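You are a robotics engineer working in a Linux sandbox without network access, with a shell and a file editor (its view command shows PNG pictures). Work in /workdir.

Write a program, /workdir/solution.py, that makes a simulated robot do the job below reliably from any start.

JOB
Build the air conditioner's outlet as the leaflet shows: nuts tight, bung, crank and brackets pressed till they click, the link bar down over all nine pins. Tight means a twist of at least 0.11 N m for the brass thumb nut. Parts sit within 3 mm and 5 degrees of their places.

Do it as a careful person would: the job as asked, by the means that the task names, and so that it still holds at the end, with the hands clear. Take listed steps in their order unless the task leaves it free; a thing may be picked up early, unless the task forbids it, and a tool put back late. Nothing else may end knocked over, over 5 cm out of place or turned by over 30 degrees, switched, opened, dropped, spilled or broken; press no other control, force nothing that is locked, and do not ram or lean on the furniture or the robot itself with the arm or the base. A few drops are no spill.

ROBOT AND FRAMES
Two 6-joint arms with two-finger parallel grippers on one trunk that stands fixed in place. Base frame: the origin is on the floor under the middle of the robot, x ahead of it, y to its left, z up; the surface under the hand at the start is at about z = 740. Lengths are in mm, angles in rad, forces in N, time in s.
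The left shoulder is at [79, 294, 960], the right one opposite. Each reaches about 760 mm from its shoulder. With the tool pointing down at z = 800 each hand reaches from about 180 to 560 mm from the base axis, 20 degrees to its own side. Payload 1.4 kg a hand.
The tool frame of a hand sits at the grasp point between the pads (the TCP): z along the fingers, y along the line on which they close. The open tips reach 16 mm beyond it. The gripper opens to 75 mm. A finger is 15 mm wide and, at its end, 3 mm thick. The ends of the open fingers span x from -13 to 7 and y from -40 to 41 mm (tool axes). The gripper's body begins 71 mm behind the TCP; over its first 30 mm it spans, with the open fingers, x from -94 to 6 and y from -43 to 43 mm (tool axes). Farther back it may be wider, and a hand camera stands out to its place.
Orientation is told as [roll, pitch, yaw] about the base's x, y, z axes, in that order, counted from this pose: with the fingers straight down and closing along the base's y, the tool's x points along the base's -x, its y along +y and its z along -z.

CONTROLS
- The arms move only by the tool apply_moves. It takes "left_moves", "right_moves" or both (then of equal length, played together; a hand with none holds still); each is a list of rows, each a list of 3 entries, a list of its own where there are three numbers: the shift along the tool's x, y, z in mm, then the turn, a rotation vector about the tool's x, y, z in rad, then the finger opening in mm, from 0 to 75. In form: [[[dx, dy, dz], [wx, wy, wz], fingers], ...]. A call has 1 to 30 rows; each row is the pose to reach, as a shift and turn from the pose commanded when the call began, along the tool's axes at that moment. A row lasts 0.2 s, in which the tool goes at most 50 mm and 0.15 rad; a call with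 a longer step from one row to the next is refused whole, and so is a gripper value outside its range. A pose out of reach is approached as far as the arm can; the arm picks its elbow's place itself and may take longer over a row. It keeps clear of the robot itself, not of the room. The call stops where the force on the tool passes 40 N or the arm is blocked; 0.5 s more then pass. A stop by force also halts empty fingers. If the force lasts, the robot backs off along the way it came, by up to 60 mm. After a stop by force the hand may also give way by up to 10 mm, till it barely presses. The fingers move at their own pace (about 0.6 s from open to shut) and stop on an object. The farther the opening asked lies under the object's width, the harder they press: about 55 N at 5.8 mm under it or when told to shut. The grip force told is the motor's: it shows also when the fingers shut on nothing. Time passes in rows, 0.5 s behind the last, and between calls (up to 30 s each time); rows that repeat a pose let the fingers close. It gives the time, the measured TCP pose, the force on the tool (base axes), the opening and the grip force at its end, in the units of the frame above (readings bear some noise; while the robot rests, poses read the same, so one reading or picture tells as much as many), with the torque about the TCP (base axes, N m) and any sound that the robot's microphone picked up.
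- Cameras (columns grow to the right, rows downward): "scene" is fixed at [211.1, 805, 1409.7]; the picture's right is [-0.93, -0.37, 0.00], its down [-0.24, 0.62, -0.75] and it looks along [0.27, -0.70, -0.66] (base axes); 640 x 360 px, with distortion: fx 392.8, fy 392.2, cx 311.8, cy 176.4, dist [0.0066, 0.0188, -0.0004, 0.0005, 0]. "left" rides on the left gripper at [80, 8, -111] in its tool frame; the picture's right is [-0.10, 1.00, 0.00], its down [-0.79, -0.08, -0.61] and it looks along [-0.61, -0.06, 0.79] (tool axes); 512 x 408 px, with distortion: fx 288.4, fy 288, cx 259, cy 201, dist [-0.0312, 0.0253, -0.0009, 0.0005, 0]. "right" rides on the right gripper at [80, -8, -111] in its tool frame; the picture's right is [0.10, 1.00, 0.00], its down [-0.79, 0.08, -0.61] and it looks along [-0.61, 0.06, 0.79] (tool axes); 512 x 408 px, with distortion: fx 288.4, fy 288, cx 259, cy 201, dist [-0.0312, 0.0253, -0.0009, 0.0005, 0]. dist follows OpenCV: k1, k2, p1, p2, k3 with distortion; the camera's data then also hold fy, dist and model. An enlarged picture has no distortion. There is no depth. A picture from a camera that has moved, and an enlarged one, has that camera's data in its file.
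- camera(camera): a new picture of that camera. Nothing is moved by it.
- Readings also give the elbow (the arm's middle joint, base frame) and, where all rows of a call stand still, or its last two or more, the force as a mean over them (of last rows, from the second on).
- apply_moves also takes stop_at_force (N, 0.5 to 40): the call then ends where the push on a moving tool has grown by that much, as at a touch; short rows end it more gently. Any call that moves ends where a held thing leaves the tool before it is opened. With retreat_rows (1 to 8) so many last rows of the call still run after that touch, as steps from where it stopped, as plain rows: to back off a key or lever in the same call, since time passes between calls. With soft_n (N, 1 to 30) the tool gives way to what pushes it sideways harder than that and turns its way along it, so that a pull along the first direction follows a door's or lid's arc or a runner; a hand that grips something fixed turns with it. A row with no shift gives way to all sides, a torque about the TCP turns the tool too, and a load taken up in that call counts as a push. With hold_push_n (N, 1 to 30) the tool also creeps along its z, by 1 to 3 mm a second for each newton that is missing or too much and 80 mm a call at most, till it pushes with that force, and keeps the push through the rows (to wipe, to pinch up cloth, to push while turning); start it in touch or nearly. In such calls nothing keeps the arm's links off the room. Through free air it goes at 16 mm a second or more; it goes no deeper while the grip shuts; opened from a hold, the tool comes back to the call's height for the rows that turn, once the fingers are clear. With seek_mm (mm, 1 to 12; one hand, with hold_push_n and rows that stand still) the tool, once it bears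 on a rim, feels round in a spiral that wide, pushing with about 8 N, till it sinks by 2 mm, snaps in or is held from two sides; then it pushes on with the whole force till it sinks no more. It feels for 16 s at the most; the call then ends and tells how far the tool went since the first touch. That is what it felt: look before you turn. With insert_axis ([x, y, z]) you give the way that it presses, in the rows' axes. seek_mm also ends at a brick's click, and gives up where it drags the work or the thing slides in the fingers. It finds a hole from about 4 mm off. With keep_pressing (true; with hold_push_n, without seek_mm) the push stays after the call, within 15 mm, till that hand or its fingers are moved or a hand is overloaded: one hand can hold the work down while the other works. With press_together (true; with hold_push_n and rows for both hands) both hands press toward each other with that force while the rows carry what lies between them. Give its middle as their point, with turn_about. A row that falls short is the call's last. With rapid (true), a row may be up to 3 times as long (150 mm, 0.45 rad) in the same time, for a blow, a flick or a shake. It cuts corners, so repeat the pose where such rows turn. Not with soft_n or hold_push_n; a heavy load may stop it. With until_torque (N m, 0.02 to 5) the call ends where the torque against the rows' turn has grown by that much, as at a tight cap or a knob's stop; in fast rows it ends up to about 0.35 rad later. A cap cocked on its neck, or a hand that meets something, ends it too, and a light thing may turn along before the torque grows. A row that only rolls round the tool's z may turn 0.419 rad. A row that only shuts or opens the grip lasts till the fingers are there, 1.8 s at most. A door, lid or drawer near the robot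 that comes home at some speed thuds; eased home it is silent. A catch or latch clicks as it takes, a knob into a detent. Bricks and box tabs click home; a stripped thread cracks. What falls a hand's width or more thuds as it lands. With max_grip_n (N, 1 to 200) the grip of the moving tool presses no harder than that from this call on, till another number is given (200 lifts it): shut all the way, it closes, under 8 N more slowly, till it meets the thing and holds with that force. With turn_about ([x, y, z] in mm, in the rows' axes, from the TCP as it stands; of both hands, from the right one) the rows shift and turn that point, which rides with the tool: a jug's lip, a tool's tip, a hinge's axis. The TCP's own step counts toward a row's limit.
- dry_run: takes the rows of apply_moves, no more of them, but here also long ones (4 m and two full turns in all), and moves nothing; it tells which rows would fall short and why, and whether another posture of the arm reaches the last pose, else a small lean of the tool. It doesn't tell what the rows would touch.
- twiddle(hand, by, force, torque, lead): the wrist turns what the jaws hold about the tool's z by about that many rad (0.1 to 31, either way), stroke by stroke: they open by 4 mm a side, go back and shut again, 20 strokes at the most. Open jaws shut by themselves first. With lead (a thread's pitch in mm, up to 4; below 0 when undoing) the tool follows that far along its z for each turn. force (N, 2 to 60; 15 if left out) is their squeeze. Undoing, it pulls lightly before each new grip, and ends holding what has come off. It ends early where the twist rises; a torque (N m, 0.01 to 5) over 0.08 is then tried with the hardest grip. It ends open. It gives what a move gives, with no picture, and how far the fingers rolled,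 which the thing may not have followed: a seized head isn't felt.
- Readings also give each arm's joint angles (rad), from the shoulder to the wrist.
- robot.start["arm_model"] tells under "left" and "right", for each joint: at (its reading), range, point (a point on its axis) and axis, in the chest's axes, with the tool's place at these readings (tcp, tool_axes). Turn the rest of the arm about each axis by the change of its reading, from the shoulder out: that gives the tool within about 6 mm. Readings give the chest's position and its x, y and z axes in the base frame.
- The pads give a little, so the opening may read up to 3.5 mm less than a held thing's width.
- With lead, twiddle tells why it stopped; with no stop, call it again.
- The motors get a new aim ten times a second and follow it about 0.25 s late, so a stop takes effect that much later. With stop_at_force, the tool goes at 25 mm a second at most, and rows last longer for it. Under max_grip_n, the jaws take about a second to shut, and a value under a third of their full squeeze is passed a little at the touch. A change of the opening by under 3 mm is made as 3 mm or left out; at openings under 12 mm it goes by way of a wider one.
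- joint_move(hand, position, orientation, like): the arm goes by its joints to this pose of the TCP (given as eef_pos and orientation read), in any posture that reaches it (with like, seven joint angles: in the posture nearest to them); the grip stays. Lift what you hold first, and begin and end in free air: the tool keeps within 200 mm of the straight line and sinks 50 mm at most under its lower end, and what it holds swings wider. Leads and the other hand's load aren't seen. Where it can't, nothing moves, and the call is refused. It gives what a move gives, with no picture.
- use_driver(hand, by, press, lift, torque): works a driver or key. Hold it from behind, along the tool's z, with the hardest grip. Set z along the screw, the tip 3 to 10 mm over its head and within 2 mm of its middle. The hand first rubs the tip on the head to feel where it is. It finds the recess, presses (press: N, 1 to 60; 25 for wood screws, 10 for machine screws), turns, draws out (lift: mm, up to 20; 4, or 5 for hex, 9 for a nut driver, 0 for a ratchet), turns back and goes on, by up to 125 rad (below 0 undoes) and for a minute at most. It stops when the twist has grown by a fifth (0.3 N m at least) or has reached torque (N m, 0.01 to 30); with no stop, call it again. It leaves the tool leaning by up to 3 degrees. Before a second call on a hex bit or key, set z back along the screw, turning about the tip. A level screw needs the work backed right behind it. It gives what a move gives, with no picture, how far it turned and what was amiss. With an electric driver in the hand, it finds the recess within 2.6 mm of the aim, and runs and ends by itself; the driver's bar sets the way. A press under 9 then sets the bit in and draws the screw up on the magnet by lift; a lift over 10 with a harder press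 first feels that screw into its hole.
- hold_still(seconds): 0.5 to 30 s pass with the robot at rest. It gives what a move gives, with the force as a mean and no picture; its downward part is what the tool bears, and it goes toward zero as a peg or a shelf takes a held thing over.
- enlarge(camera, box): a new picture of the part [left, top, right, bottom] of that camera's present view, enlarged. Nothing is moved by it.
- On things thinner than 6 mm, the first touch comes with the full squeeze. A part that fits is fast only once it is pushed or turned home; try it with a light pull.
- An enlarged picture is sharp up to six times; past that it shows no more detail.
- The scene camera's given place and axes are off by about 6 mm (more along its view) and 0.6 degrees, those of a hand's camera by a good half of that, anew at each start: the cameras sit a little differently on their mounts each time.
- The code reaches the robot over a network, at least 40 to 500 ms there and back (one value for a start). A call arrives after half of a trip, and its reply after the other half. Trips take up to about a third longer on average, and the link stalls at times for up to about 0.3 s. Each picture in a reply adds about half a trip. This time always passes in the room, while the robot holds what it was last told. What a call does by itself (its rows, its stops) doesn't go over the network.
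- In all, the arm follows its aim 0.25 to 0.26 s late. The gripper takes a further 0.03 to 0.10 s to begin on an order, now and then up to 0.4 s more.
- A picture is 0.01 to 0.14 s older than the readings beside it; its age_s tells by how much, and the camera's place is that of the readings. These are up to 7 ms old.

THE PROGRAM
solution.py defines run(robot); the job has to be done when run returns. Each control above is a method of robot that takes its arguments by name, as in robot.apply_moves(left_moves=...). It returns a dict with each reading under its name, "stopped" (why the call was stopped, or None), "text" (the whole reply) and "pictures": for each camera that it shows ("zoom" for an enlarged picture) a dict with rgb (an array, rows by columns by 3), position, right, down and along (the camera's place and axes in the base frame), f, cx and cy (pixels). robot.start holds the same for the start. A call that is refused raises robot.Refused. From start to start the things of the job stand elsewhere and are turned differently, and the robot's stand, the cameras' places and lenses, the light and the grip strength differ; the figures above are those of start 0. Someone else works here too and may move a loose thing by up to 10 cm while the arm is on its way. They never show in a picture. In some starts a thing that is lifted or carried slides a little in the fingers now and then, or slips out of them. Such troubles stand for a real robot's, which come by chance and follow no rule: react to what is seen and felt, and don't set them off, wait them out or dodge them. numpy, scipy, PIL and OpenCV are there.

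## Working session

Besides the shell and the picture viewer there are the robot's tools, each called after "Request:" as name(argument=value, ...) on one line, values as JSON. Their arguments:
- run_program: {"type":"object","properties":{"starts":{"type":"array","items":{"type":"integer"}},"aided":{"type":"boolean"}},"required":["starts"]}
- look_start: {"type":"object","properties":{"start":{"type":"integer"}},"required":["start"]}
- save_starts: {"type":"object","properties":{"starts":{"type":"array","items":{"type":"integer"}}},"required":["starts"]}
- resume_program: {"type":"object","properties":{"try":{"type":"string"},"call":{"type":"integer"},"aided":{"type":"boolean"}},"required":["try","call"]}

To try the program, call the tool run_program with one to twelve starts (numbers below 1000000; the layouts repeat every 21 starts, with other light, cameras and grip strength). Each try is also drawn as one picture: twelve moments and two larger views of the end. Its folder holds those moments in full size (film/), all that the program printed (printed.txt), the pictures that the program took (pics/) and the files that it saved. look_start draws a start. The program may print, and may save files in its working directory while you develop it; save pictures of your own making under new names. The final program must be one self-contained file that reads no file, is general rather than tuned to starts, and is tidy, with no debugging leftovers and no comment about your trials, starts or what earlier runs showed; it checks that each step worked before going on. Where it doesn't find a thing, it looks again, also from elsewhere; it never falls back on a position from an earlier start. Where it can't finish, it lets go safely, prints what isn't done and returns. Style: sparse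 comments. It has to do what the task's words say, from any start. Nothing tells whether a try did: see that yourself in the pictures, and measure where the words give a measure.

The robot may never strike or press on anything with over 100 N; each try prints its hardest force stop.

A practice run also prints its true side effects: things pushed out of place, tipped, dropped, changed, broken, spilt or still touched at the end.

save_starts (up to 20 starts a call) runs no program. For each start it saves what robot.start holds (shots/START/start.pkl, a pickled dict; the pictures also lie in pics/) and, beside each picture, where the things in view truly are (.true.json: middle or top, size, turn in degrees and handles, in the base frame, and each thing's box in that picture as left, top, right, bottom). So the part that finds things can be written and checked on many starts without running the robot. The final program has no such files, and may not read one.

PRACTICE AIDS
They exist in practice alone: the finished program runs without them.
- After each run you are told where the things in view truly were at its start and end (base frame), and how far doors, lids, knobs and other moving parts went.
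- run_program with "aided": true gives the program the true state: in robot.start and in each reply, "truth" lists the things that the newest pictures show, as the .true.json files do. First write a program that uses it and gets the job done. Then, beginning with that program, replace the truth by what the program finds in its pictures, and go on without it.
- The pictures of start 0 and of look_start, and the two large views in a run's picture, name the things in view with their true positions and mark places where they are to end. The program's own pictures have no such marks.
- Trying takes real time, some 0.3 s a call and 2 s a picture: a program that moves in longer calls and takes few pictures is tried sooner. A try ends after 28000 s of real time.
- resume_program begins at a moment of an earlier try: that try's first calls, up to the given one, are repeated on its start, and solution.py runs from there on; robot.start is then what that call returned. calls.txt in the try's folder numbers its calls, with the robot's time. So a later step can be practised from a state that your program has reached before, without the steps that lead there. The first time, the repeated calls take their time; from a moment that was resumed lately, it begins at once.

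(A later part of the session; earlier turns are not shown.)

```bash
cd /workdir && cat src/scene.py
```

```text
# ---------------------------------------------------------------- finding things

GRID_X, GRID_Y, CELL = np.arange(60, 1000, 4.0), np.arange(-720, 800, 4.0), 4.0
Blob = collections.namedtuple('Blob', 'p mm patch middle known')


def colours(view, white):
    hue, sat, val = cv2.split(cv2.cvtColor((view.img / white).astype(np.float32), cv2.COLOR_RGB2HSV))
    hue = (hue + 30) % 360 - 30
    out = np.zeros(hue.shape, np.uint8)
    out[(sat < 0.1) | (sat < 0.25) & (hue > 15) & (hue < 105)] = PALE
    out[(hue >= 105) & (hue < 180) & (sat >= 0.1) & (sat < 0.4)] = MAT
    out[(val < 0.3) & (out != MAT) | (val < 0.23)] = DARK
    out[(hue > 17) & (hue < 40) & (sat > 0.3) & (val > 0.2)] = WOOD
    for colour, lo, hi, least in ((BRASS, 34, 60, 0.6), (ORANGE, 15, 34, 0.65), (RED, -15, 15, 0.5), (BLUE, 200, 230, 0.45)):
        out[(hue >= lo) & (hue < hi) & (sat > least) & (val > 0.08)] = colour
    return out


def plan_view(views, masks, z):
    """For each cell of the plane at height z, the share of the pictures whose mask covers it."""
    pts = np.stack(np.meshgrid(GRID_X, GRID_Y, [z], indexing='ij'), -1)[:, :, 0]
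    share, weight = np.zeros((2,) + pts.shape[:2], np.float32)
    for view, mask in zip(views, masks):
        local = apply(inv(view.T), pts)
        uv = view.pixels(local)
        w = view.free(uv) * (local[..., 2] > 30) * (100 / np.linalg.norm(local, axis=2)) ** 3
        share += w * sample(mask.astype(np.float32), uv)
        weight += w
    return share / (weight + 1e-5)


def oblongs(share, length, width, most):
    """Places and headings at which an oblong of that size stands out."""
    n = int(math.hypot(length, width) / 2 / CELL) + 7
    x, y = np.meshgrid(*[np.arange(-n, n + 1) * CELL] * 2, indexing='ij')
    yaws = np.arange(0, math.pi, min(5 * DEG, width / length))
    worth = []
    for a in yaws:
        out = np.maximum(np.abs(x * math.cos(a) + y * math.sin(a)) - length / 2,
                         np.abs(y * math.cos(a) - x * math.sin(a)) - width / 2)
        inside, ring = out < 0, (out > 4) & (out < 22)
        worth.append(cv2.filter2D(share, -1, inside / inside.sum() - ring / ring.sum(), borderType=cv2.BORDER_CONSTANT))
    which, worth = np.argmax(worth, 0), np.max(worth, 0)
    peaks = np.argwhere((worth == cv2.dilate(worth, disc(12))) & (worth > 0.25))
    peaks = sorted(map(tuple, peaks), key=lambda p: -worth[p])[:most]
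    return [shift(GRID_X[i], GRID_Y[j]) @ rot_z(yaws[which[i, j]]) for i, j in peaks]


def level_pivot(kind, T):
    return pose(kind.middle, T[:3, :3].T)


class Scene:
    """What lies where, as far as the pictures have shown it."""

    def __init__(self, belief):
        self.belief, self.things, self.white, self.base = belief, [], {}, None
        self.bare, self.strange = np.zeros((2, len(GRID_X), len(GRID_Y)), bool)
        self.outline = oblong(GRID_X[0], GRID_X[-1], GRID_Y[0], GRID_Y[-1])
        self.mistaken = []

    def all(self, kind):
        return [t for t in self.things if t.kind is kind]

    def loose(self, kind):
        return [t for t in self.all(kind) if t.seat is None and not t.held]

    def forget(self, thing):
        self.belief.forget(thing)
        if thing in self.things:
            self.things.remove(thing)

    def standing(self, but=None):
        for thing in self.things:
            if thing.seat is not None and thing is not but:
                thing.T = self.base.T @ thing.seat
        return [t for t in self.things if not t.held and t is not but]

    def paint(self, view):
        if view.colours is None:
            white = self.white.get(view.hand)
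            view.colours = colours(view, np.percentile(view.img[~view.blocked], 93, axis=0) if white is None else white)
        return view.colours

    def screens(self, view, thing, T):
        """The other things that may hide some of this one."""
        found = [(BEAM, np.eye(4))] * bool(min(view.T[0, 3], T[0, 3]) < 200)
        tool = view.T @ inv(self.belief.mount(view.hand))
        ray = apply(T, thing.kind.middle) - view.T[:3, 3]
        for other in self.standing(thing) + [t for t in [view.load] if t and t.held and t is not thing]:
            To = tool @ other.T if other.held else other.T
            d = apply(To, other.kind.middle) - view.T[:3, 3]
            beside = np.linalg.norm(d - ray * np.clip(d @ ray / (ray @ ray), 0, 1))
            if beside < other.kind.radius + thing.kind.radius and other.kind is not LEAFLET:
                found.append((other.kind.shape, To))
        return found

    def weigh(self, view, thing):
        view.T = self.belief.camera(view)
        self.paint(view)
        found = self.belief.match(view, thing, () if thing.held else self.screens(view, thing, thing.T))
        found.shown = found.amount > 8
        found.worth = found.score if found.shown and found.surprise < 60 else -1.0
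        return found

    def see(self, view, thing, least=0.55, slip=None):
        """Refines the thing's pose on this picture, if it shows there about as expected or has slipped that far."""
        found = self.weigh(view, thing)
        if slip and found.worth < 0.85:
            origin = np.zeros(3) if thing.held else None
            with self.belief.trial():
                self.belief.loosen(thing, slip, origin)
                wider = self.weigh(view, thing)
            if wider.worth > max(found.worth + 0.1, least, 0.6):
                self.belief.loosen(thing, slip, origin)
                found = wider
        found.good = found.worth >= least
        if found.good:
            self.belief.accept(view, found)
        return found

    def find_large(self, kind, views, least=0.4):
        thing = (self.all(kind) + [Thing(kind)])[0]
        masks = []
        for view in views:
            view.T = self.belief.camera(view)
            mask = (self.paint(view) == kind.colour) & self.telling(view, kind.colour)
            for other in self.standing(thing):
                if other.kind.colour == kind.colour and (other.kind is not LEAFLET or kind is not BASE):
                    mask &= ~silhouette(other.kind.shape.solids, view, other.T, 3)
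            masks.append(mask)
        aloft = kind in (BAR, LOUVRE)
        rest = TABLE + 15 * aloft
        length, width = (420, 130) if kind is LEAFLET else (kind.high - kind.low)[:2]
        share = plan_view(views, masks, rest + (0 if kind is LEAFLET else min(kind.high[2], 15) / 2))
        if kind is LEAFLET:
            share = cv2.morphologyEx(share, cv2.MORPH_CLOSE, disc(4))
        places = oblongs(share, length, width, 3)
        laid = [t.T for t in self.all(BAR) + self.all(LOUVRE)]
        if kind is RACK and laid:
            between = shift(*np.mean(laid, 0)[:2, 3]) @ rot_z(heading(laid[0]))
            places = [T for T in places if gap(T, between)[0] < 110] + [between]
        spread = (25, 25, 2, 2, 2, 4) if kind is LEAFLET else (14, 4, 5, 1.5, 1, 2) if aloft else (20, 20, 1.5, 0.5, 0.5, 4)
        best = None
        for place in places:
            for flip in range(360 // kind.turn % 2 + 1):
                T = raised(place, rest) @ rot_z(flip * math.pi) @ shift(y=-width / 2 * (kind is LEAFLET))
                if thing.T is not None and kind.turn == 360 and T[:3, 0] @ thing.T[:3, 0] < 0 and not aloft:
                    continue
                shown = sorted(views, key=lambda v: -silhouette(kind.shape.solids, v, T)[~v.blocked].sum())[:2]
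                candidate, agree, amount = Thing(kind), 0.0, 0.0
                with self.belief.trial():
                    self.belief.put(candidate, T, spread, T)
                    for view in shown:
                        found = self.belief.match(view, candidate, self.screens(view, thing, T))
                        agree, amount = agree + found.score * found.amount, amount + found.amount
                        if found.score > 0.5:
                            self.belief.accept(view, found)
                if agree / (amount + 10) > least:
                    least, best = agree / (amount + 10), candidate.T
            if least > 0.8:
                break
        if best is None:
            return None
        if aloft or kind is LEAFLET:
            self.belief.put(thing, best, (6, 4, 4, 1.5, 1, 1.5), best)
        else:
            self.belief.put(thing, shift(*best[:2, 3], TABLE) @ rot_z(heading(best)), (10, 10, 0.2, 0.05, 0.05, 2))
        if thing not in self.things:
            self.things.append(thing)
        thing.worth = least
        return thing

    def beneath(self, p):
        """The things that parts can rest on, each with how far p lies within its outline."""
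        boards = [t for t in self.things if t.kind in BOARDS]
        return [(t, (t.kind.high - np.abs(apply(inv(t.T), p)))[:2].min()) for t in boards]

    def floors(self, p):
        """The heights that a part near p may rest at, each with the height of the surface around it."""
        found, covered = [], False
        for thing, inside in self.beneath(p):
            x, y, _ = apply(inv(thing.T), p)
            top = TABLE + BOARDS[thing.kind]
            covered |= inside > 15
            if inside > -15:
                found.append((top, top))
                found += [(TABLE + z, top) for hx, hy, r, z in HOLLOWS.get(thing.kind, ())
                          if math.hypot(x - hx, y - hy) < r + 14]
        return found + [(TABLE, TABLE)] * (not covered)

    def inside(self, p):
        return cv2.pointPolygonTest(np.float32(self.outline), (float(p[0]), float(p[1])), True)

    def table(self):
        cells = np.zeros(self.bare.shape, np.uint8)
        cv2.fillConvexPoly(cells, np.int32((self.outline - (GRID_X[0], GRID_Y[0])) / CELL)[:, ::-1], 1)
        return cv2.erode(cells, disc(1)) > 0

    def telling(self, view, colour):
        """The pixels at which a part of that colour would stand out."""
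        mask = ~view.blocked
        if colour in (PALE, DARK):
            p = view.on_plane(np.stack(np.meshgrid(np.arange(view.w), np.arange(view.h)), -1), TABLE)
            if colour == PALE:
                mask &= sample(np.pad(self.table(), 1).astype(np.uint8), (p[..., 1::-1] - (GRID_Y[0], GRID_X[0])) / CELL + 1) > 0
            mask &= ~silhouette(BEAM.solids, view, np.eye(4), view.f[0] / 30)
        return mask

    def blobs(self, view, colour, but=None):
        """Patches of that colour, of a part's size, that no known thing accounts for."""
        paint, known = self.paint(view), self.telling(view, colour)
        for other in self.standing(but):
            if other.kind.colour == colour:
                known &= ~silhouette(other.kind.shape.solids, view, other.T, view.f[0] / (25 if other.kind is LEAFLET else 110))
        mask = ((paint == colour) & known).astype(np.uint8)
        if colour == PALE:
            mask = cv2.morphologyEx(mask, cv2.MORPH_OPEN, disc(1 + view.f[0] / 700))
        mask = cv2.morphologyEx(mask, cv2.MORPH_CLOSE, disc(view.f[0] / 280))
        n, index, stats, middles = cv2.connectedComponentsWithStats(mask)
        found = []
        for i in np.flatnonzero(stats[1:, 4] > 20) + 1:
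            p = view.on_plane(middles[i], TABLE + (35 if colour == DARK else 10))
            mm = apply(inv(view.T), p)[2] / view.f[0]
            near = mm * view.f[0] < 650 and self.inside(p) > -20 and shoulder_distance(nearest_hand(p), p) < 780
            if near and 70 < stats[i, 4] * mm * mm < 3500 and stats[i, 2:4].max() * mm < 100:
                away = cv2.distanceTransform((index != i).astype(np.uint8), cv2.DIST_L2, 3)
                ground = [MAT] + [t.kind.colour for t, inside in self.beneath(p) if inside > -40 and t.kind.colour != colour]
                around = (away > 3) & (away < 4 + 8 / mm) & known
                if around.any() and np.isin(paint[around], ground).mean() > 0.3:
                    found.append(Blob(p, mm, index == i, middles[i], known))
        return found

    def identify(self, view, kind, blob, thing=None):
        """The pose of such a part that best explains the patch."""
        cut, uv = view.window(blob.middle, 1.5 * kind.radius / blob.mm, 56)
        target = sample(blob.patch.astype(np.float32), uv) > 0.5
        known = view.free(uv, 0) & (sample(blob.known.astype(np.float32), uv) > 0.5)

        def centre(mask):
            return np.argwhere(mask).mean(0)[::-1] if mask.any() else vec(28, 28)

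        def overlap(T, surface):
            mask = silhouette(kind.shape.solids, cut, T, floor=surface) & known
            return (mask & target).sum() / max((mask | target).sum(), 1), centre(mask)

        def guess(rest, yaw, floor, surface):
            z = floor + apply(rest, kind.middle)[2]
            T = shift(*view.on_plane(blob.middle, z)[:2], floor) @ rot_z(yaw * DEG) @ rest
            T = pose(cut.on_plane(aim, z) - cut.on_plane(overlap(T, surface)[1], z)) @ T
            bonus = 0.1 * min(blob.mm + 0.2, 1) * (rest[2, 2] > 0.99 and kind not in (CRANK, BRACKET))
            return overlap(T, surface)[0] + bonus, bonus, T, (rest, yaw, floor, surface)

        aim = centre(target)
        guesses = [guess(rest, yaw, *floor) for rest in kind.rests
                   for floor in self.floors(view.on_plane(blob.middle, TABLE + 8 + apply(rest, kind.middle)[2]))
                   for yaw in range(0, (kind.turn or 1) if abs(rest[2, 2]) > 0.99 else 360, 20)]
        guesses.sort(key=lambda g: -g[0])
        best, tried = None, []
        screens = self.screens(view, thing or Thing(kind), guesses[0][2])
        for share, bonus, T, (rest, yaw, floor, surface) in guesses:
            if share < max(0.4, guesses[0][0] - 0.2) or len(tried) == 8:
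                break
            if any(np.abs(T[:3, 1:] - other[:3, 1:]).max(0) @ (1, 1, 0.15) < 0.55 for other in tried):
                continue
            tried.append(T)
            spins = kind.turn or abs(T[2, 2]) < 0.9
            T = max((guess(rest, yaw + d * bool(spins), floor, surface) for d in (0, -7, 7)), key=lambda g: g[0])[2]
            reaches = [r for r in (14, 9, 6, 4) if r < 3.5 / blob.mm] + [3, 2, 2]
            found = fit(kind.shape, [view], T, (3, 3, 1.5, 1.5, 1.5, 10 if spins else 0.1), level_pivot(kind, T), reaches,
                        dark=kind.dark, screens=screens)
            found.worth = overlap(found.T, surface)[0] + 0.6 * found.score + bonus
            if kind is MOTOR:
                shaft = silhouette(kind.shape.solids[-1:], view, found.T, 1)
                found.worth += 0.15 if (view.colours[shaft] == BRASS).sum() > 0.06 * shaft.sum() else -0.15
            found.rest, found.floor = rest, floor
            if best is None or found.worth > best.worth:
                best = found
        return best

    def find_small(self, views, kinds=SMALL):
        """Adds the parts that are still missing."""
        for view in views:
            view.T = self.belief.camera(view)
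        for colour in sorted({k.colour for k in kinds if len(self.all(k)) < k.count}):
            patches = [(view, blob) for view in views for blob in self.blobs(view, colour)]
            finds = []
            for view, blob in sorted(patches, key=lambda vb: vb[1].mm):
                if any(f.worth > 1.3 and (silhouette(k.shape.solids, view, f.T) & blob.patch).sum() > 0.3 * blob.patch.sum()
                       for k, f in finds):
                    continue
                for kind in (k for k in kinds if k.colour == colour and len(self.all(k)) < k.count):
                    found = self.identify(view, kind, blob)
                    if found and found.score > 0.5 and self.inside(found.T[:3, 3]) > -8:
                        found.worth -= 0.002 * max(gap(found.T, self.base.T)[0] - 520, 0)
                        finds += [(kind, found)] * bool(found.worth > 0.9)
            for kind, found in sorted(finds, key=lambda kf: -kf[1].worth):
                thing = Thing(kind, found.T)
                taken = [t.middle() for t in self.standing() if t.kind in SMALL and t.kind.colour == colour]
                taken += [p for k, p in self.mistaken if k is kind and found.worth < 1.25]
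                if len(self.all(kind)) < kind.count and all(np.linalg.norm((thing.middle() - p)[:2]) > 0.8 * kind.radius + 8
                                                            for p in taken):
                    thing.worth = found.worth
                    self.things.append(thing)

    def gone(self, view, thing):
        """Whether the picture shows the thing's place without it."""
        mask = silhouette(thing.kind.shape.solids, view, thing.T)
        whole, (u, v) = mask.sum(), view.project(thing.middle())
        if not (0 < u < view.w and 0 < v < view.h and whole > 40):
            return False
        mask &= ~view.blocked
        for shape, T in self.screens(view, thing, thing.T):
            if T[2, 3] + shape.corners[:, 2].max() > TABLE + 26:
                mask &= ~silhouette(shape.solids[1:] if shape is BASE.shape else shape.solids, view, T)
        near = silhouette(thing.kind.shape.solids, view, thing.T, view.f[0] / 30 * (thing.kind in SMALL))
        return mask.sum() > 0.7 * whole and (near & (self.paint(view) == thing.kind.colour)).sum() < 0.2 * whole

    def review(self, view):
        """Brings the scene up to date with one wide picture."""
        for board in [t for t in self.things if t.kind in (BASE, VANE_BLOCK, PARTS_BLOCK)]:
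            if (silhouette(board.kind.shape.solids[:1], view, board.T) & ~view.blocked).sum() > 6000:
                self.see(view, board, 0.7)
        for thing in [t for kind in SMALL for t in self.loose(kind) if self.gone(view, t)]:
            self.forget(thing)
        self.find_small([view])

    def examine(self, view, thing):
        """Finds out anew, from a close picture, how a small part lies."""
        kind = thing.kind
        blobs = [b for b in self.blobs(view, kind.colour, thing) if np.linalg.norm((b.p - thing.middle())[:2]) < kind.radius + 25]
        finds = [f for f in (self.identify(view, kind, b, thing) for b in blobs) if f and f.worth > 0.95]
        spin = 4 if kind.turn or abs(thing.T[2, 2]) < 0.9 else 0.1
        ways, least = [(thing.T, (6, 6, 1.5, 2, 2, 1.5 * spin), 0.0)], 0.62 if kind is MOTOR else 0.72
        if finds:
            found = max(finds, key=lambda f: f.worth - 0.01 * gap(f.T, thing.T)[0])
            turn = found.T @ inv(found.rest)
            flat = shift(*turn[:2, 3], found.floor) @ rot_z(heading(turn)) @ found.rest
            stands = found.rest[2, 2] > 0.99
            spin, least, thing.worth = 0.1 if stands and not kind.turn else 4, 0.55, found.worth
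            ways = [(flat, (4, 4, 0.4, 0.4, 0.4, spin) if stands else (4, 4, 0.7, 1.5, 1.5, spin), 0.07),
                    (found.T, (4, 4, 4, 8, 8, spin), 0.0)]
        if kind is MOTOR:
            ways += [(T @ rot_z(math.pi), *rest) for T, *rest in ways]
        scores = []
        for T, spread, bonus in ways:
            with self.belief.trial():
                self.belief.put(thing, T, spread)
                scores.append(self.see(view, thing, 0).score + bonus)
        self.belief.put(thing, *ways[np.argmax(scores)][:2])
        return self.see(view, thing, least).good

    def study(self, views):
        """Makes what it can of a set of pictures."""
        for view in views:
            if self.base is None:
                self.base = self.find_large(BASE, [view], 0.75)
                if self.base:
                    self.see(view, self.base)
        if self.base is None:
            return
        plates = {v: silhouette(BASE.shape.solids[:1], v, self.base.T) for v in views}
        for view in sorted(views, key=lambda v: -plates[v].sum()):
            view.T = self.belief.camera(view)
            plate = silhouette(BASE.shape.solids[:1], view, self.base.T) & ~view.blocked
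            if plate.sum() > 2500 and self.see(view, self.base, 0.8).good and view.hand not in self.white:
                plate = silhouette(BASE.shape.solids[:1], view, self.base.T) & ~view.blocked
                self.white[view.hand] = np.percentile(view.img[plate], 70, axis=0)
            view.colours = None
        self.bare |= plan_view(views, [self.paint(v) == MAT for v in views], TABLE) > 0.6
        cells = np.argwhere(cv2.morphologyEx(self.bare.astype(np.uint8), cv2.MORPH_OPEN, disc(3)))
        if len(cells):
            self.outline = cv2.boxPoints(cv2.minAreaRect(np.float32(cells * CELL + (GRID_X[0], GRID_Y[0]))))
        for kind in (LOUVRE, BAR, VANE_BLOCK, PARTS_BLOCK, RACK, LEAFLET):
            if not self.all(kind) and self.find_large(kind, views):
                for view in views:
                    self.see(view, self.all(kind)[0], 0.7)
        covered = plan_view(views, [~np.isin(self.paint(v), (MAT, DARK, 0)) for v in views], TABLE + 8) > 0.8
        self.find_small(views)
        covered = covered.astype(np.uint8)
        for thing in self.standing():
            cells = (apply(thing.T, thing.kind.shape.corners)[:, :2] - (GRID_X[0], GRID_Y[0])) / CELL
            hull = cv2.convexHull(np.int32(cells[:, ::-1]))
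            cv2.fillConvexPoly(covered, hull, 0)
            cv2.polylines(covered, [hull], True, 0, 12)
        self.strange |= (cv2.morphologyEx(covered, cv2.MORPH_OPEN, disc(4)) > 0) & self.table()
```

```bash
cd /workdir && cat src/kin.py src/arm.py src/dbg.py
```

```text
import collections
import contextlib
import copy
import math
import numpy as np
import cv2
from scipy.spatial.transform import Rotation

DEG = math.pi / 180
TABLE = 740.0
MM_DEG = np.array([1, 1, 1, DEG, DEG, DEG])
UP = np.array([0.0, 0.0, 1.0])
SIDE = {'left': 1.0, 'right': -1.0}


# ---------------------------------------------------------------- poses

def vec(*a):
    return np.array(a, float)


def unit(v):
    return v / max(np.linalg.norm(v), 1e-12)


def wrap(a, period=2 * math.pi):
    return (a + period / 2) % period - period / 2


def pose(p=(0, 0, 0), R=None):
    T = np.eye(4)
    T[:3, 3] = p
    if R is not None:
        T[:3, :3] = R
    return T


def shift(x=0.0, y=0.0, z=0.0):
    return pose((x, y, z))


def rot_x(a):
    c, s = math.cos(a), math.sin(a)
    return np.array([[1, 0, 0, 0], [0, c, -s, 0], [0, s, c, 0], [0, 0, 0, 1.0]])


def rot_y(a):
    c, s = math.cos(a), math.sin(a)
    return np.array([[c, 0, s, 0], [0, 1, 0, 0], [-s, 0, c, 0], [0, 0, 0, 1.0]])


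def rot_z(a):
    c, s = math.cos(a), math.sin(a)
    return np.array([[c, -s, 0, 0], [s, c, 0, 0], [0, 0, 1, 0], [0, 0, 0, 1.0]])


def inv(T):
    return pose(-T[:3, :3].T @ T[:3, 3], T[:3, :3].T)


def apply(T, pts):
    return np.asarray(pts, float) @ T[:3, :3].T + T[:3, 3]


def exp(x):
    return pose(x[:3], cv2.Rodrigues(np.array(x[3:6], float))[0])


def log(T):
    return np.concatenate([T[:3, 3], Rotation.from_matrix(T[:3, :3]).as_rotvec()])


def gap(A, B):
    d = log(inv(A) @ B)
    return np.linalg.norm(d[:3]), np.linalg.norm(d[3:])


def between(A, B, step, turn):
    """Poses that lead from A to B in steps of at most that many mm and rad."""
    d = log(inv(A) @ B)
    n = int(max(np.linalg.norm(d[:3]) / step, np.linalg.norm(d[3:]) / turn)) + 1
    return [A @ exp(d * (i + 1) / n) for i in range(n)]


def heading(T):
    return math.atan2(T[1, 0], T[0, 0])


def raised(T, dz):
    return shift(z=dz) @ T


def tilt(T):
    return math.acos(min(abs(T[2, 2]), 1))


DOWN = rot_y(math.pi)


def aimed(p, yaw=0.0, pitch=0.0, roll=0.0):
    """A tool pose, in degrees from pointing straight down; pitch lowers the camera's side."""
    return pose(p) @ rot_z(yaw * DEG) @ rot_y(-pitch * DEG) @ rot_x(roll * DEG) @ DOWN


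# ---------------------------------------------------------------- kinematics

Q_LOW = vec(-2.58, -1.536, 0.24, -1.536, -1.536, -2.059)
Q_HIGH = vec(2.58, 2.059, 3.054, 1.536, 1.536, 2.059)
UPPER, FORE, BEND = 264.0, math.hypot(245, 60), math.atan2(60, 245)
LEAST_BEND = 0.2


def root(hand):
    return vec(60, 300 * SIDE[hand], 960)


def shoulder_distance(hand, p):
    return np.linalg.norm((p - root(hand))[:2])


def nearest_hand(p):
    return 'left' if p[1] > 0 else 'right'


def frames(hand, q):
    a = pose(root(hand)) @ rot_z(q[0])
    b = a @ shift(x=20) @ rot_y(q[1])
    c = b @ shift(z=UPPER) @ rot_y(q[2])
    d = c @ shift(-60, 0, 245) @ rot_y(q[3])
    e = d @ shift(z=74) @ rot_x(q[4])
    f = e @ rot_z(q[5])
    return a, b, c, d, e, f, f @ shift(44, 0, 166.3)


def forward(hand, q):
    return frames(hand, q)[-1]


def joints(hand, T):
    """Joint angles that give the tool pose or poses T; where it is too far, the nearly stretched arm."""
    w = T[..., :3, 3] - 166.3 * T[..., :3, 2] - 44 * T[..., :3, 0] - root(hand)
    q1 = np.arctan2(w[..., 1], w[..., 0])
    c, s = np.cos(q1)[..., None], np.sin(q1)[..., None]
    ahead, aside, up = c * T[..., 0, :3] + s * T[..., 1, :3], c * T[..., 1, :3] - s * T[..., 0, :3], T[..., 2, :3]
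    pitch = np.arctan2(ahead[..., 2], up[..., 2]) % (2 * math.pi)
    r = np.hypot(w[..., 0], w[..., 1]) - 20 - 74 * np.sin(pitch)
    z = w[..., 2] - 74 * np.cos(pitch)
    e = np.arccos(np.clip((r * r + z * z - UPPER ** 2 - FORE ** 2) / (2 * UPPER * FORE), -1, math.cos(LEAST_BEND)))
    q2 = np.arctan2(r, z) - np.arctan2(FORE * np.sin(e), UPPER + FORE * np.cos(e))
    return np.stack([q1, q2, e + BEND, pitch - q2 - e - BEND, -np.arcsin(np.clip(aside[..., 2], -1, 1)),
                     np.arctan2(aside[..., 0], aside[..., 1])], -1)


def slack(q):
    """How far (rad) a posture is from the nearest joint limit or the stretched arm."""
    room = np.minimum(q - Q_LOW, Q_HIGH - q)
    room[..., 2] = np.minimum(1.3 * (math.cos(LEAST_BEND) - np.cos(q[..., 2] - BEND)), Q_HIGH[2] - q[..., 2])
    return room.min(-1)


def read_joints(hand, reply):
    a = reply[hand + '_joint angles']
    s = -SIDE[hand]
    return vec(s * a[0], a[1], a[3], a[4], s * (a[5] - math.pi / 2), s * a[6])


def read_pose(hand, reply):
    R = Rotation.from_euler('xyz', reply[hand + '_orientation']).as_matrix()
    return pose(reply[hand + '_eef_pos'], R) @ DOWN


def camera_pose(picture):
    axes = np.array([picture['right'], picture['down'], picture['along']]).T
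    return pose(picture['position'], Rotation.from_matrix(axes).as_matrix())


# ---------------------------------------------------------------- one arm

STIFFNESS = vec(300, 420, 380, 14, 13, 10.2)
SCATTER = np.diag((vec(0.6, 0.6, 0.9, 0.25, 0.25, 0.25) * MM_DEG) ** 2)
PLAY, NEAR_ENOUGH = 0.0025, 0.0007


class Arm:
    """Moves one hand to true poses and takes its pictures.

    The first joint has play: read and sent tell where its link stands, and its motor is led by that much."""

    def __init__(self, robot, hand, belief):
        self.robot, self.hand, self.belief = robot, hand, belief
        self.clicked = self.dropped = False
        self.link = read_joints(hand, robot.start)[0]
        self.note(robot.start)
        self.sent, self.lead, self.doubt = self.read, self.ahead, 2 * SCATTER
        self.opening = 75.0
        self.held = None

    def note(self, reply):
        self.reply = reply
        self.clicked |= 'snap' in reply['text']
        self.dropped |= 'left the tool' in reply['text']
        read, self.q = read_pose(self.hand, reply), read_joints(self.hand, reply)
        motor = joints(self.hand, read)[0]
        self.q[0] = self.link = np.clip(self.link, motor - PLAY, motor + PLAY)
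        self.ahead = motor - self.link
        self.read = self.spun(read, -self.ahead)
        self.width = reply[self.hand + '_opening']
        self.force = vec(*reply[self.hand + '_force'])

    def spun(self, T, angle):
        return about(root(self.hand), vec(0, 0, 0, 0, 0, angle)) @ T

    def pose(self):
        return self.read @ self.belief.error(self.hand, self.q)

    def aim(self, T):
        """The pose to command so that the hand truly comes to T."""
        q = self.q
        for _ in range(4):
            R = T @ inv(self.belief.error(self.hand, q))
            q = joints(self.hand, R)
        return R

    def play(self, poses, opening=None, **how):
        """Commands these poses, a row each; says whether the hand got through them."""
        if opening is not None:
            self.opening = float(min(max(opening, 0), 75))
        poses = [T for A, B in zip([self.sent] + poses, poses) for T in between(A, B, 45, 0.14)]
        for chunk in (poses[i:i + 30] for i in range(0, len(poses), 30)):
            origin, steps, link = self.spun(self.sent, self.lead), [], self.link
            self.lead = 0.0
            for T, turn in zip(chunk, joints(self.hand, np.array(chunk))[:, 0]):
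                if abs(turn - link) > NEAR_ENOUGH:
                    if (turn - link) * self.lead < 0:
                        self.link = link
                    self.lead, link = math.copysign(PLAY, turn - link), turn
                steps.append(log(inv(origin) @ self.spun(T, self.lead)))
            for a, b in zip(steps, steps[1:]):
                turn = np.linalg.norm(b[3:])
                if turn > 2 and a[3:] @ b[3:] < 0:
                    b[3:] *= 1 - 2 * math.pi / turn
            rows = [[s[:3].tolist(), s[3:].tolist(), self.opening] for s in steps]
            self.note(self.robot.apply_moves(**{self.hand + '_moves': rows}, **how))
            if self.reply['stopped'] or 'out of reach' in self.reply['text']:
                self.sent, self.lead, self.doubt = self.read, self.ahead, 4 * SCATTER
                return not self.reply['stopped'] and gap(self.read, chunk[-1])[0] < 3
            J = carried(np.eye(3), self.sent[:3, 3], chunk[-1][:3, 3])
            self.sent, self.doubt = chunk[-1], J @ self.doubt @ J.T + 0.02 * SCATTER
        return True

    def trim(self):
        """Rows count from the last command, which isn't told; a hand at rest in free air shows it."""
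        read = self.spun(self.read, self.ahead - self.lead)
        miss = np.concatenate([(read - self.sent)[:3, 3], log(read @ inv(self.sent))[3:]])
        if miss @ np.linalg.solve(self.doubt + SCATTER, miss) > 50:
            self.doubt = self.doubt + np.outer(miss, miss)
        gain = self.doubt @ np.linalg.inv(self.doubt + SCATTER)
        self.sent = about(self.sent[:3, 3], gain @ miss) @ self.sent
        self.doubt = self.doubt - gain @ self.doubt

    def stir(self, T, rows):
        """Rows that barely move: the motors close in on their aim only while it changes."""
        return [raised(T, 0.1 * (i % 2)) for i in range(rows, 0, -1)][1:] + [T] if rows else []

    def line(self, T, step=25.0, stir=0, opening=None, **how):
        B = self.aim(T)
        return self.play(between(self.sent, B, step, step / 150) + self.stir(B, stir), opening, **how)

    def swing(self, qs, stir=0, opening=None):
        """Goes by the joints through the postures qs."""
        poses, qa = [], joints(self.hand, self.sent)
        for qb in qs:
            far, turn = np.max([gap(forward(self.hand, qa + (qb - qa) * t), forward(self.hand, qa + (qb - qa) * (t + 0.1)))
                                for t in np.arange(10) / 10], 0)
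            n = int(max(far / 4.0, turn / 0.0135)) + 1
            poses += [forward(self.hand, qa + (qb - qa) * (i + 1) / n) for i in range(n)]
            qa = qb
        return not poses or self.play(poses + self.stir(poses[-1], stir), opening)

    def fingers(self, opening, rows=1, **how):
        return self.play([self.sent] * rows, opening, **how)

    def leverage(self, q, point):
        """The joints' torques for a push of one newton straight down at the point."""
        _, points, axes = joint_lines(self.hand, q)
        return -np.cross(axes, point - points)[:, 2] / 1000

    def press(self, point, most, travel):
        """Pushes straight down at the point, ever harder, till a snap is heard. Joints and links give
        way aslant, so each joint is led on by as much as it will yield."""
        rest, flex = self.sent, self.belief.flex(self.hand)
        torque = self.leverage(joints(self.hand, rest), point)
        local = apply(inv(self.pose()), point)
        drive, sunk, push = 0.0, 0.0, max(self.force[2], 0)

        def lean(wanted):
            nonlocal drive, push
            drive += 0.6 * (wanted - push)
            ok = self.swing([joints(self.hand, raised(rest, -sunk)) + torque * (drive / STIFFNESS + wanted * flex)])
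            push = max(self.force[2], 0)
            return ok

        for _ in range(30):
            if self.clicked or push > most or not lean(min(push + 6, most + 2)):
                break
            true = forward(self.hand, joints(self.hand, self.read) - torque * push * flex)
            sunk = np.clip(apply(rest, local)[2] - apply(true, local)[2], 0, travel)
        if not self.reply['stopped']:
            for _ in range(6):
                if push > 3.5:
                    lean(max(push - 15, 0) * 0.8)
        return self.clicked

    def sees(self, p):
        local = apply(inv(self.pose() @ self.belief.mount(self.hand)), p)
        return 60 < local[2] < 260 and (np.abs(local[:2]) < vec(0.65, 0.5) * local[2]).all()

    def look(self, points=None, most=5.0):
        """A picture; with points, one enlarged as far as they all stay in it."""
        zoom = 1.0
        if points is not None:
            local = apply(inv(self.pose() @ self.belief.mount(self.hand)), points)
            uv = np.clip(local[:, :2] / np.maximum(local[:, 2:], 20) * self.lens[0] + self.lens[1], 0, self.lens[2])
            zoom = min(most, (self.lens[2] / (np.ptp(uv, axis=0) + 1)).min())
        if zoom < 1.25:
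            picture = self.robot.camera(camera=self.hand)['pictures'][self.hand]
        else:
            half = self.lens[2] / 2 / zoom
            middle = np.clip((uv.min(0) + uv.max(0)) / 2, half, self.lens[2] - half)
            box = np.concatenate([middle - half, middle + half]).tolist()
            picture = self.robot.enlarge(camera=self.hand, box=box)['pictures']['zoom']
        view = View(picture, self.belief.mount(self.hand))
        view.hand, view.q, view.read, view.opening, view.load = self.hand, self.q, self.read, self.width, self.held
        view.blocked = silhouette(gripper_solids(self.width), view, np.eye(4), 2 + zoom)
        self.belief.move_to(self.hand, self.q)
        view.T = self.belief.camera(view)
        return view

    @property
    def lens(self):
        picture = self.robot.start['pictures'][self.hand]
        return picture['f'], vec(picture['cx'], picture['cy']), vec(*picture['rgb'].shape[1::-1])


# ---- debug
import time as _time, traceback as _tb, pickle as _pk
np.set_printoptions(precision=1,suppress=True,linewidth=200)
_OUT=open('out.txt','w'); _N=dict(pic=0,t=0,call=0,job=None); _print=print
def say(*a): _print('%4.0f c%d'%(_N['t'],_N['call']),*a,file=_OUT,flush=True)
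def print(*a): say('PRINT',*a); _print(*a)
def _p(T): return '%s y%.0f t%.0f'%(T[:3,3],heading(T)/DEG,tilt(T)/DEG)
def _wrap(cls,name,before=None,after=None):
    f=getattr(cls,name)
    def g(*a,**k):
        if before: before(*a,**k)
        r=f(*a,**k)
        if after: after(r,*a,**k)
        return r
    setattr(cls,name,g)
def _note(r,arm,reply):
    _N['t']=reply['time']; _N['call']+=reply is not arm.robot.start
    ex=[l[:150] for l in reply['text'].split('\n') if not l.startswith(('left_','right_','chest','time','left joints','right joints','stops so far','picture','Picture')) and reply is not arm.robot.start]
    if ex or _N.get('press'): say('    !',arm.hand[0],'F',arm.force,'M',np.array(reply[arm.hand+'_ft_torque']).round(2).tolist(),'z%.1f'%arm.pose()[2,3],'w',arm.width,*ex)
_wrap(Arm,'note',None,_note)
class _TimeUp(BaseException): pass
def _look(v,arm,*a,**k):
    _N['pic']+=1; _N['call']+=1; v.n=_N['pic']; v.items=[]
    if v.n>_N.get('limit',900): raise _TimeUp()
_FITS=[]
_wrap(Arm,'look',None,_look)
def _snap(v):
    im=(255*(v.raw[:,:,::-1]/255.)**.75).astype(np.uint8)
    for uv,good in v.items:
        for p in uv[::2]: cv2.circle(im,tuple(np.round(p*8).astype(int)),5,(0,255,0) if good else (0,0,255),-1,cv2.LINE_AA,3)
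    cv2.putText(im,str(v.n),(4,400),0,.6,(0,255,255),1); cv2.imwrite('v%03d.jpg'%v.n,im,[cv2.IMWRITE_JPEG_QUALITY,80])
def _see(f,S,v,t,least=.55,slip=None):
    if _N.get('quiet') or least==0: return
    T=v.T@inv(S.belief.mount(v.hand))@t.T if t.held else t.T
    _C=inv(v.T); _FITS.append(dict(n=v.n,kind=t.kind.name,held=t.held,C=_C@(v.T@inv(S.belief.mount(v.hand))@f.T if t.held else f.T),cam=v.T,mount=S.belief.mount(v.hand),hand=v.hand,opening=v.opening,score=f.score,amount=f.amount,good=f.good,
        screens=[(next((k.name for k in KINDS if k.shape is s),'beam'),_C@To) for s,To in (() if t.held else S.screens(v,t,T))]))
    v.items.append((edge_points(t.kind.shape,v,T,screens=() if t.held else S.screens(v,t,T))[1],f.good)); _snap(v)
    say('    v%d'%v.n,'held' if t.held else 'see',t.kind.name,'%.2f/%d s%.0f'%(f.score,f.amount,f.surprise),f.update[2]/MM_DEG,'' if f.good else 'BAD')
_wrap(Scene,'see',None,_see)
def _study(r,S,V):
    _N['quiet']=0
    for t in S.things: say('  thing',t.kind.name,_p(t.T),'w%.2f'%t.worth)
_wrap(Scene,'study',lambda *a:_N.update(quiet=1),_study)
_wrap(Scene,'examine',None,lambda r,S,v,t:say('  examine',t.kind.name,r,_p(t.T),'w%.2f'%t.worth))
_wrap(Scene,'forget',lambda S,t:say('  forget',t.kind.name,_p(t.T)))
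_wrap(Belief,'match_fingers',None,lambda r,B,h,V:say('fingers',h,r,B.x[B.part(h,B.MOUNT)]/MM_DEG))
_wrap(Job,'fit',lambda J,t:say('FIT',t.kind.name,t.seat[:3,3],'cpu%.0f'%_time.process_time()),lambda r,J,t:say('FITTED',t.kind.name,r,'base',_p(J.scene.base.T)))
_wrap(Job,'carry',lambda J,t,l:say(' carry',t.kind.name,l.hand,'w%.1f cost%.1f'%(l.width,l.cost),'from',_p(t.T@l.G),'to',_p(J.planner.world(l.site)@l.onto@l.G),l.site.anchor.kind.name if l.site.anchor else 'table'))
_wrap(Job,'place',lambda J,a,s,o:say(' place w',a.width,a.reply[a.hand+'_grip_force']),lambda r,J,a,s,o:say(' placed F',a.force))
_wrap(Job,'pick',None,lambda r,J,a,t,l:say(' picked inhand',log(t.T@l.G)/MM_DEG))
_wrap(Arm,'trim',lambda a:say('      trim',(a.spun(a.read,a.ahead-a.lead)-a.sent)[:3,3],'%.1f'%(gap(a.read,a.sent)[1]/DEG)))
_wrap(Job,'read_seat',None,lambda r,J,a,t,g:say(' measure',t.kind.name,*([None] if r is None else (r[:3,3],Rotation.from_matrix(r[:3,:3]).as_euler('zyx',True)[::-1])),'ray',unit(apply(inv(J.scene.base.T)@a.pose(),(80,0,-111))-g[:3,3])*10,'base',J.scene.base.T[:2,3],'%.1f'%(heading(J.scene.base.T)/DEG)))
_wrap(Planner,'stroke',None,lambda r,*a:say(' stroke',r))
_wrap(Arm,'press',lambda *a:_N.update(press=1),lambda *a:_N.update(press=0))
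_wrap(Belief,'lift_along_ray',lambda B,t,h,T,r:say('   alongray %.1f'%r))
_wrap(Job,'put_back',lambda *a:say(' put_back'))
_wrap(Job,'watch',None,lambda r,J,a,an,g:say('     at',(a.pose()@a.held.T-g)[:3,3],Rotation.from_matrix((a.pose()@a.held.T@inv(g))[:3,:3]).as_rotvec()/DEG,'F',a.force))
_misfit=misfit
def misfit(k,T,g):
    r=_misfit(k,T,g); say('   misfit',np.array(r)); return r
_play=Arm.play
def _pl(a,poses,opening=None,**how):
    r=_play(a,poses,opening,**how)
    if 'until_torque' in how: say('   turn',how,r,len(poses),'F',a.force,'M',a.reply[a.hand+'_ft_torque'],'w',a.width,a.reply[a.hand+'_grip_force'],'yaw%.0f'%(heading(a.pose()@DOWN)/DEG))
    return r
Arm.play=_pl
def run(robot):
    J=_N['job']=Job(robot)
    only=ONLY(robot.start) if 'ONLY' in globals() else None
    if only and isinstance(only[0],str): EXPERIMENT(J,only[0]); only=only[1:]
    if only:
        keep=[id(z) for i in only for z in STEPS[i][1]]; fit0=J.fit; J.fit=lambda t: fit0(t) if id(t.seat) in keep else True; J.recheck=(J.recheck if {4,5}<=set(only) else lambda k:True)
    try: J.run()
    except _TimeUp: print('TIME UP')
    except Exception: say(_tb.format_exc()); _print(_tb.format_exc()[-300:])
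    _pk.dump(_FITS,open('fits.pkl','wb')); say('scales',J.belief.x[84:]*100)
    say('END cpu%.0f'%_time.process_time())
_leg=Planner.leg
def _lg(P,thing,goal,spare=(),detours=True):
    r=_leg(P,thing,goal,spare,detours)
    if r is None and detours: _pk.dump((P.belief.x,[(t.kind.name,t.T,t.seat,t is thing) for t in P.scene.things],P.scene.bare,P.scene.strange,P.scene.outline,goal.T),open('nogrip%d.pkl'%_N['call'],'wb'))
    return r
Planner.leg=_lg
```

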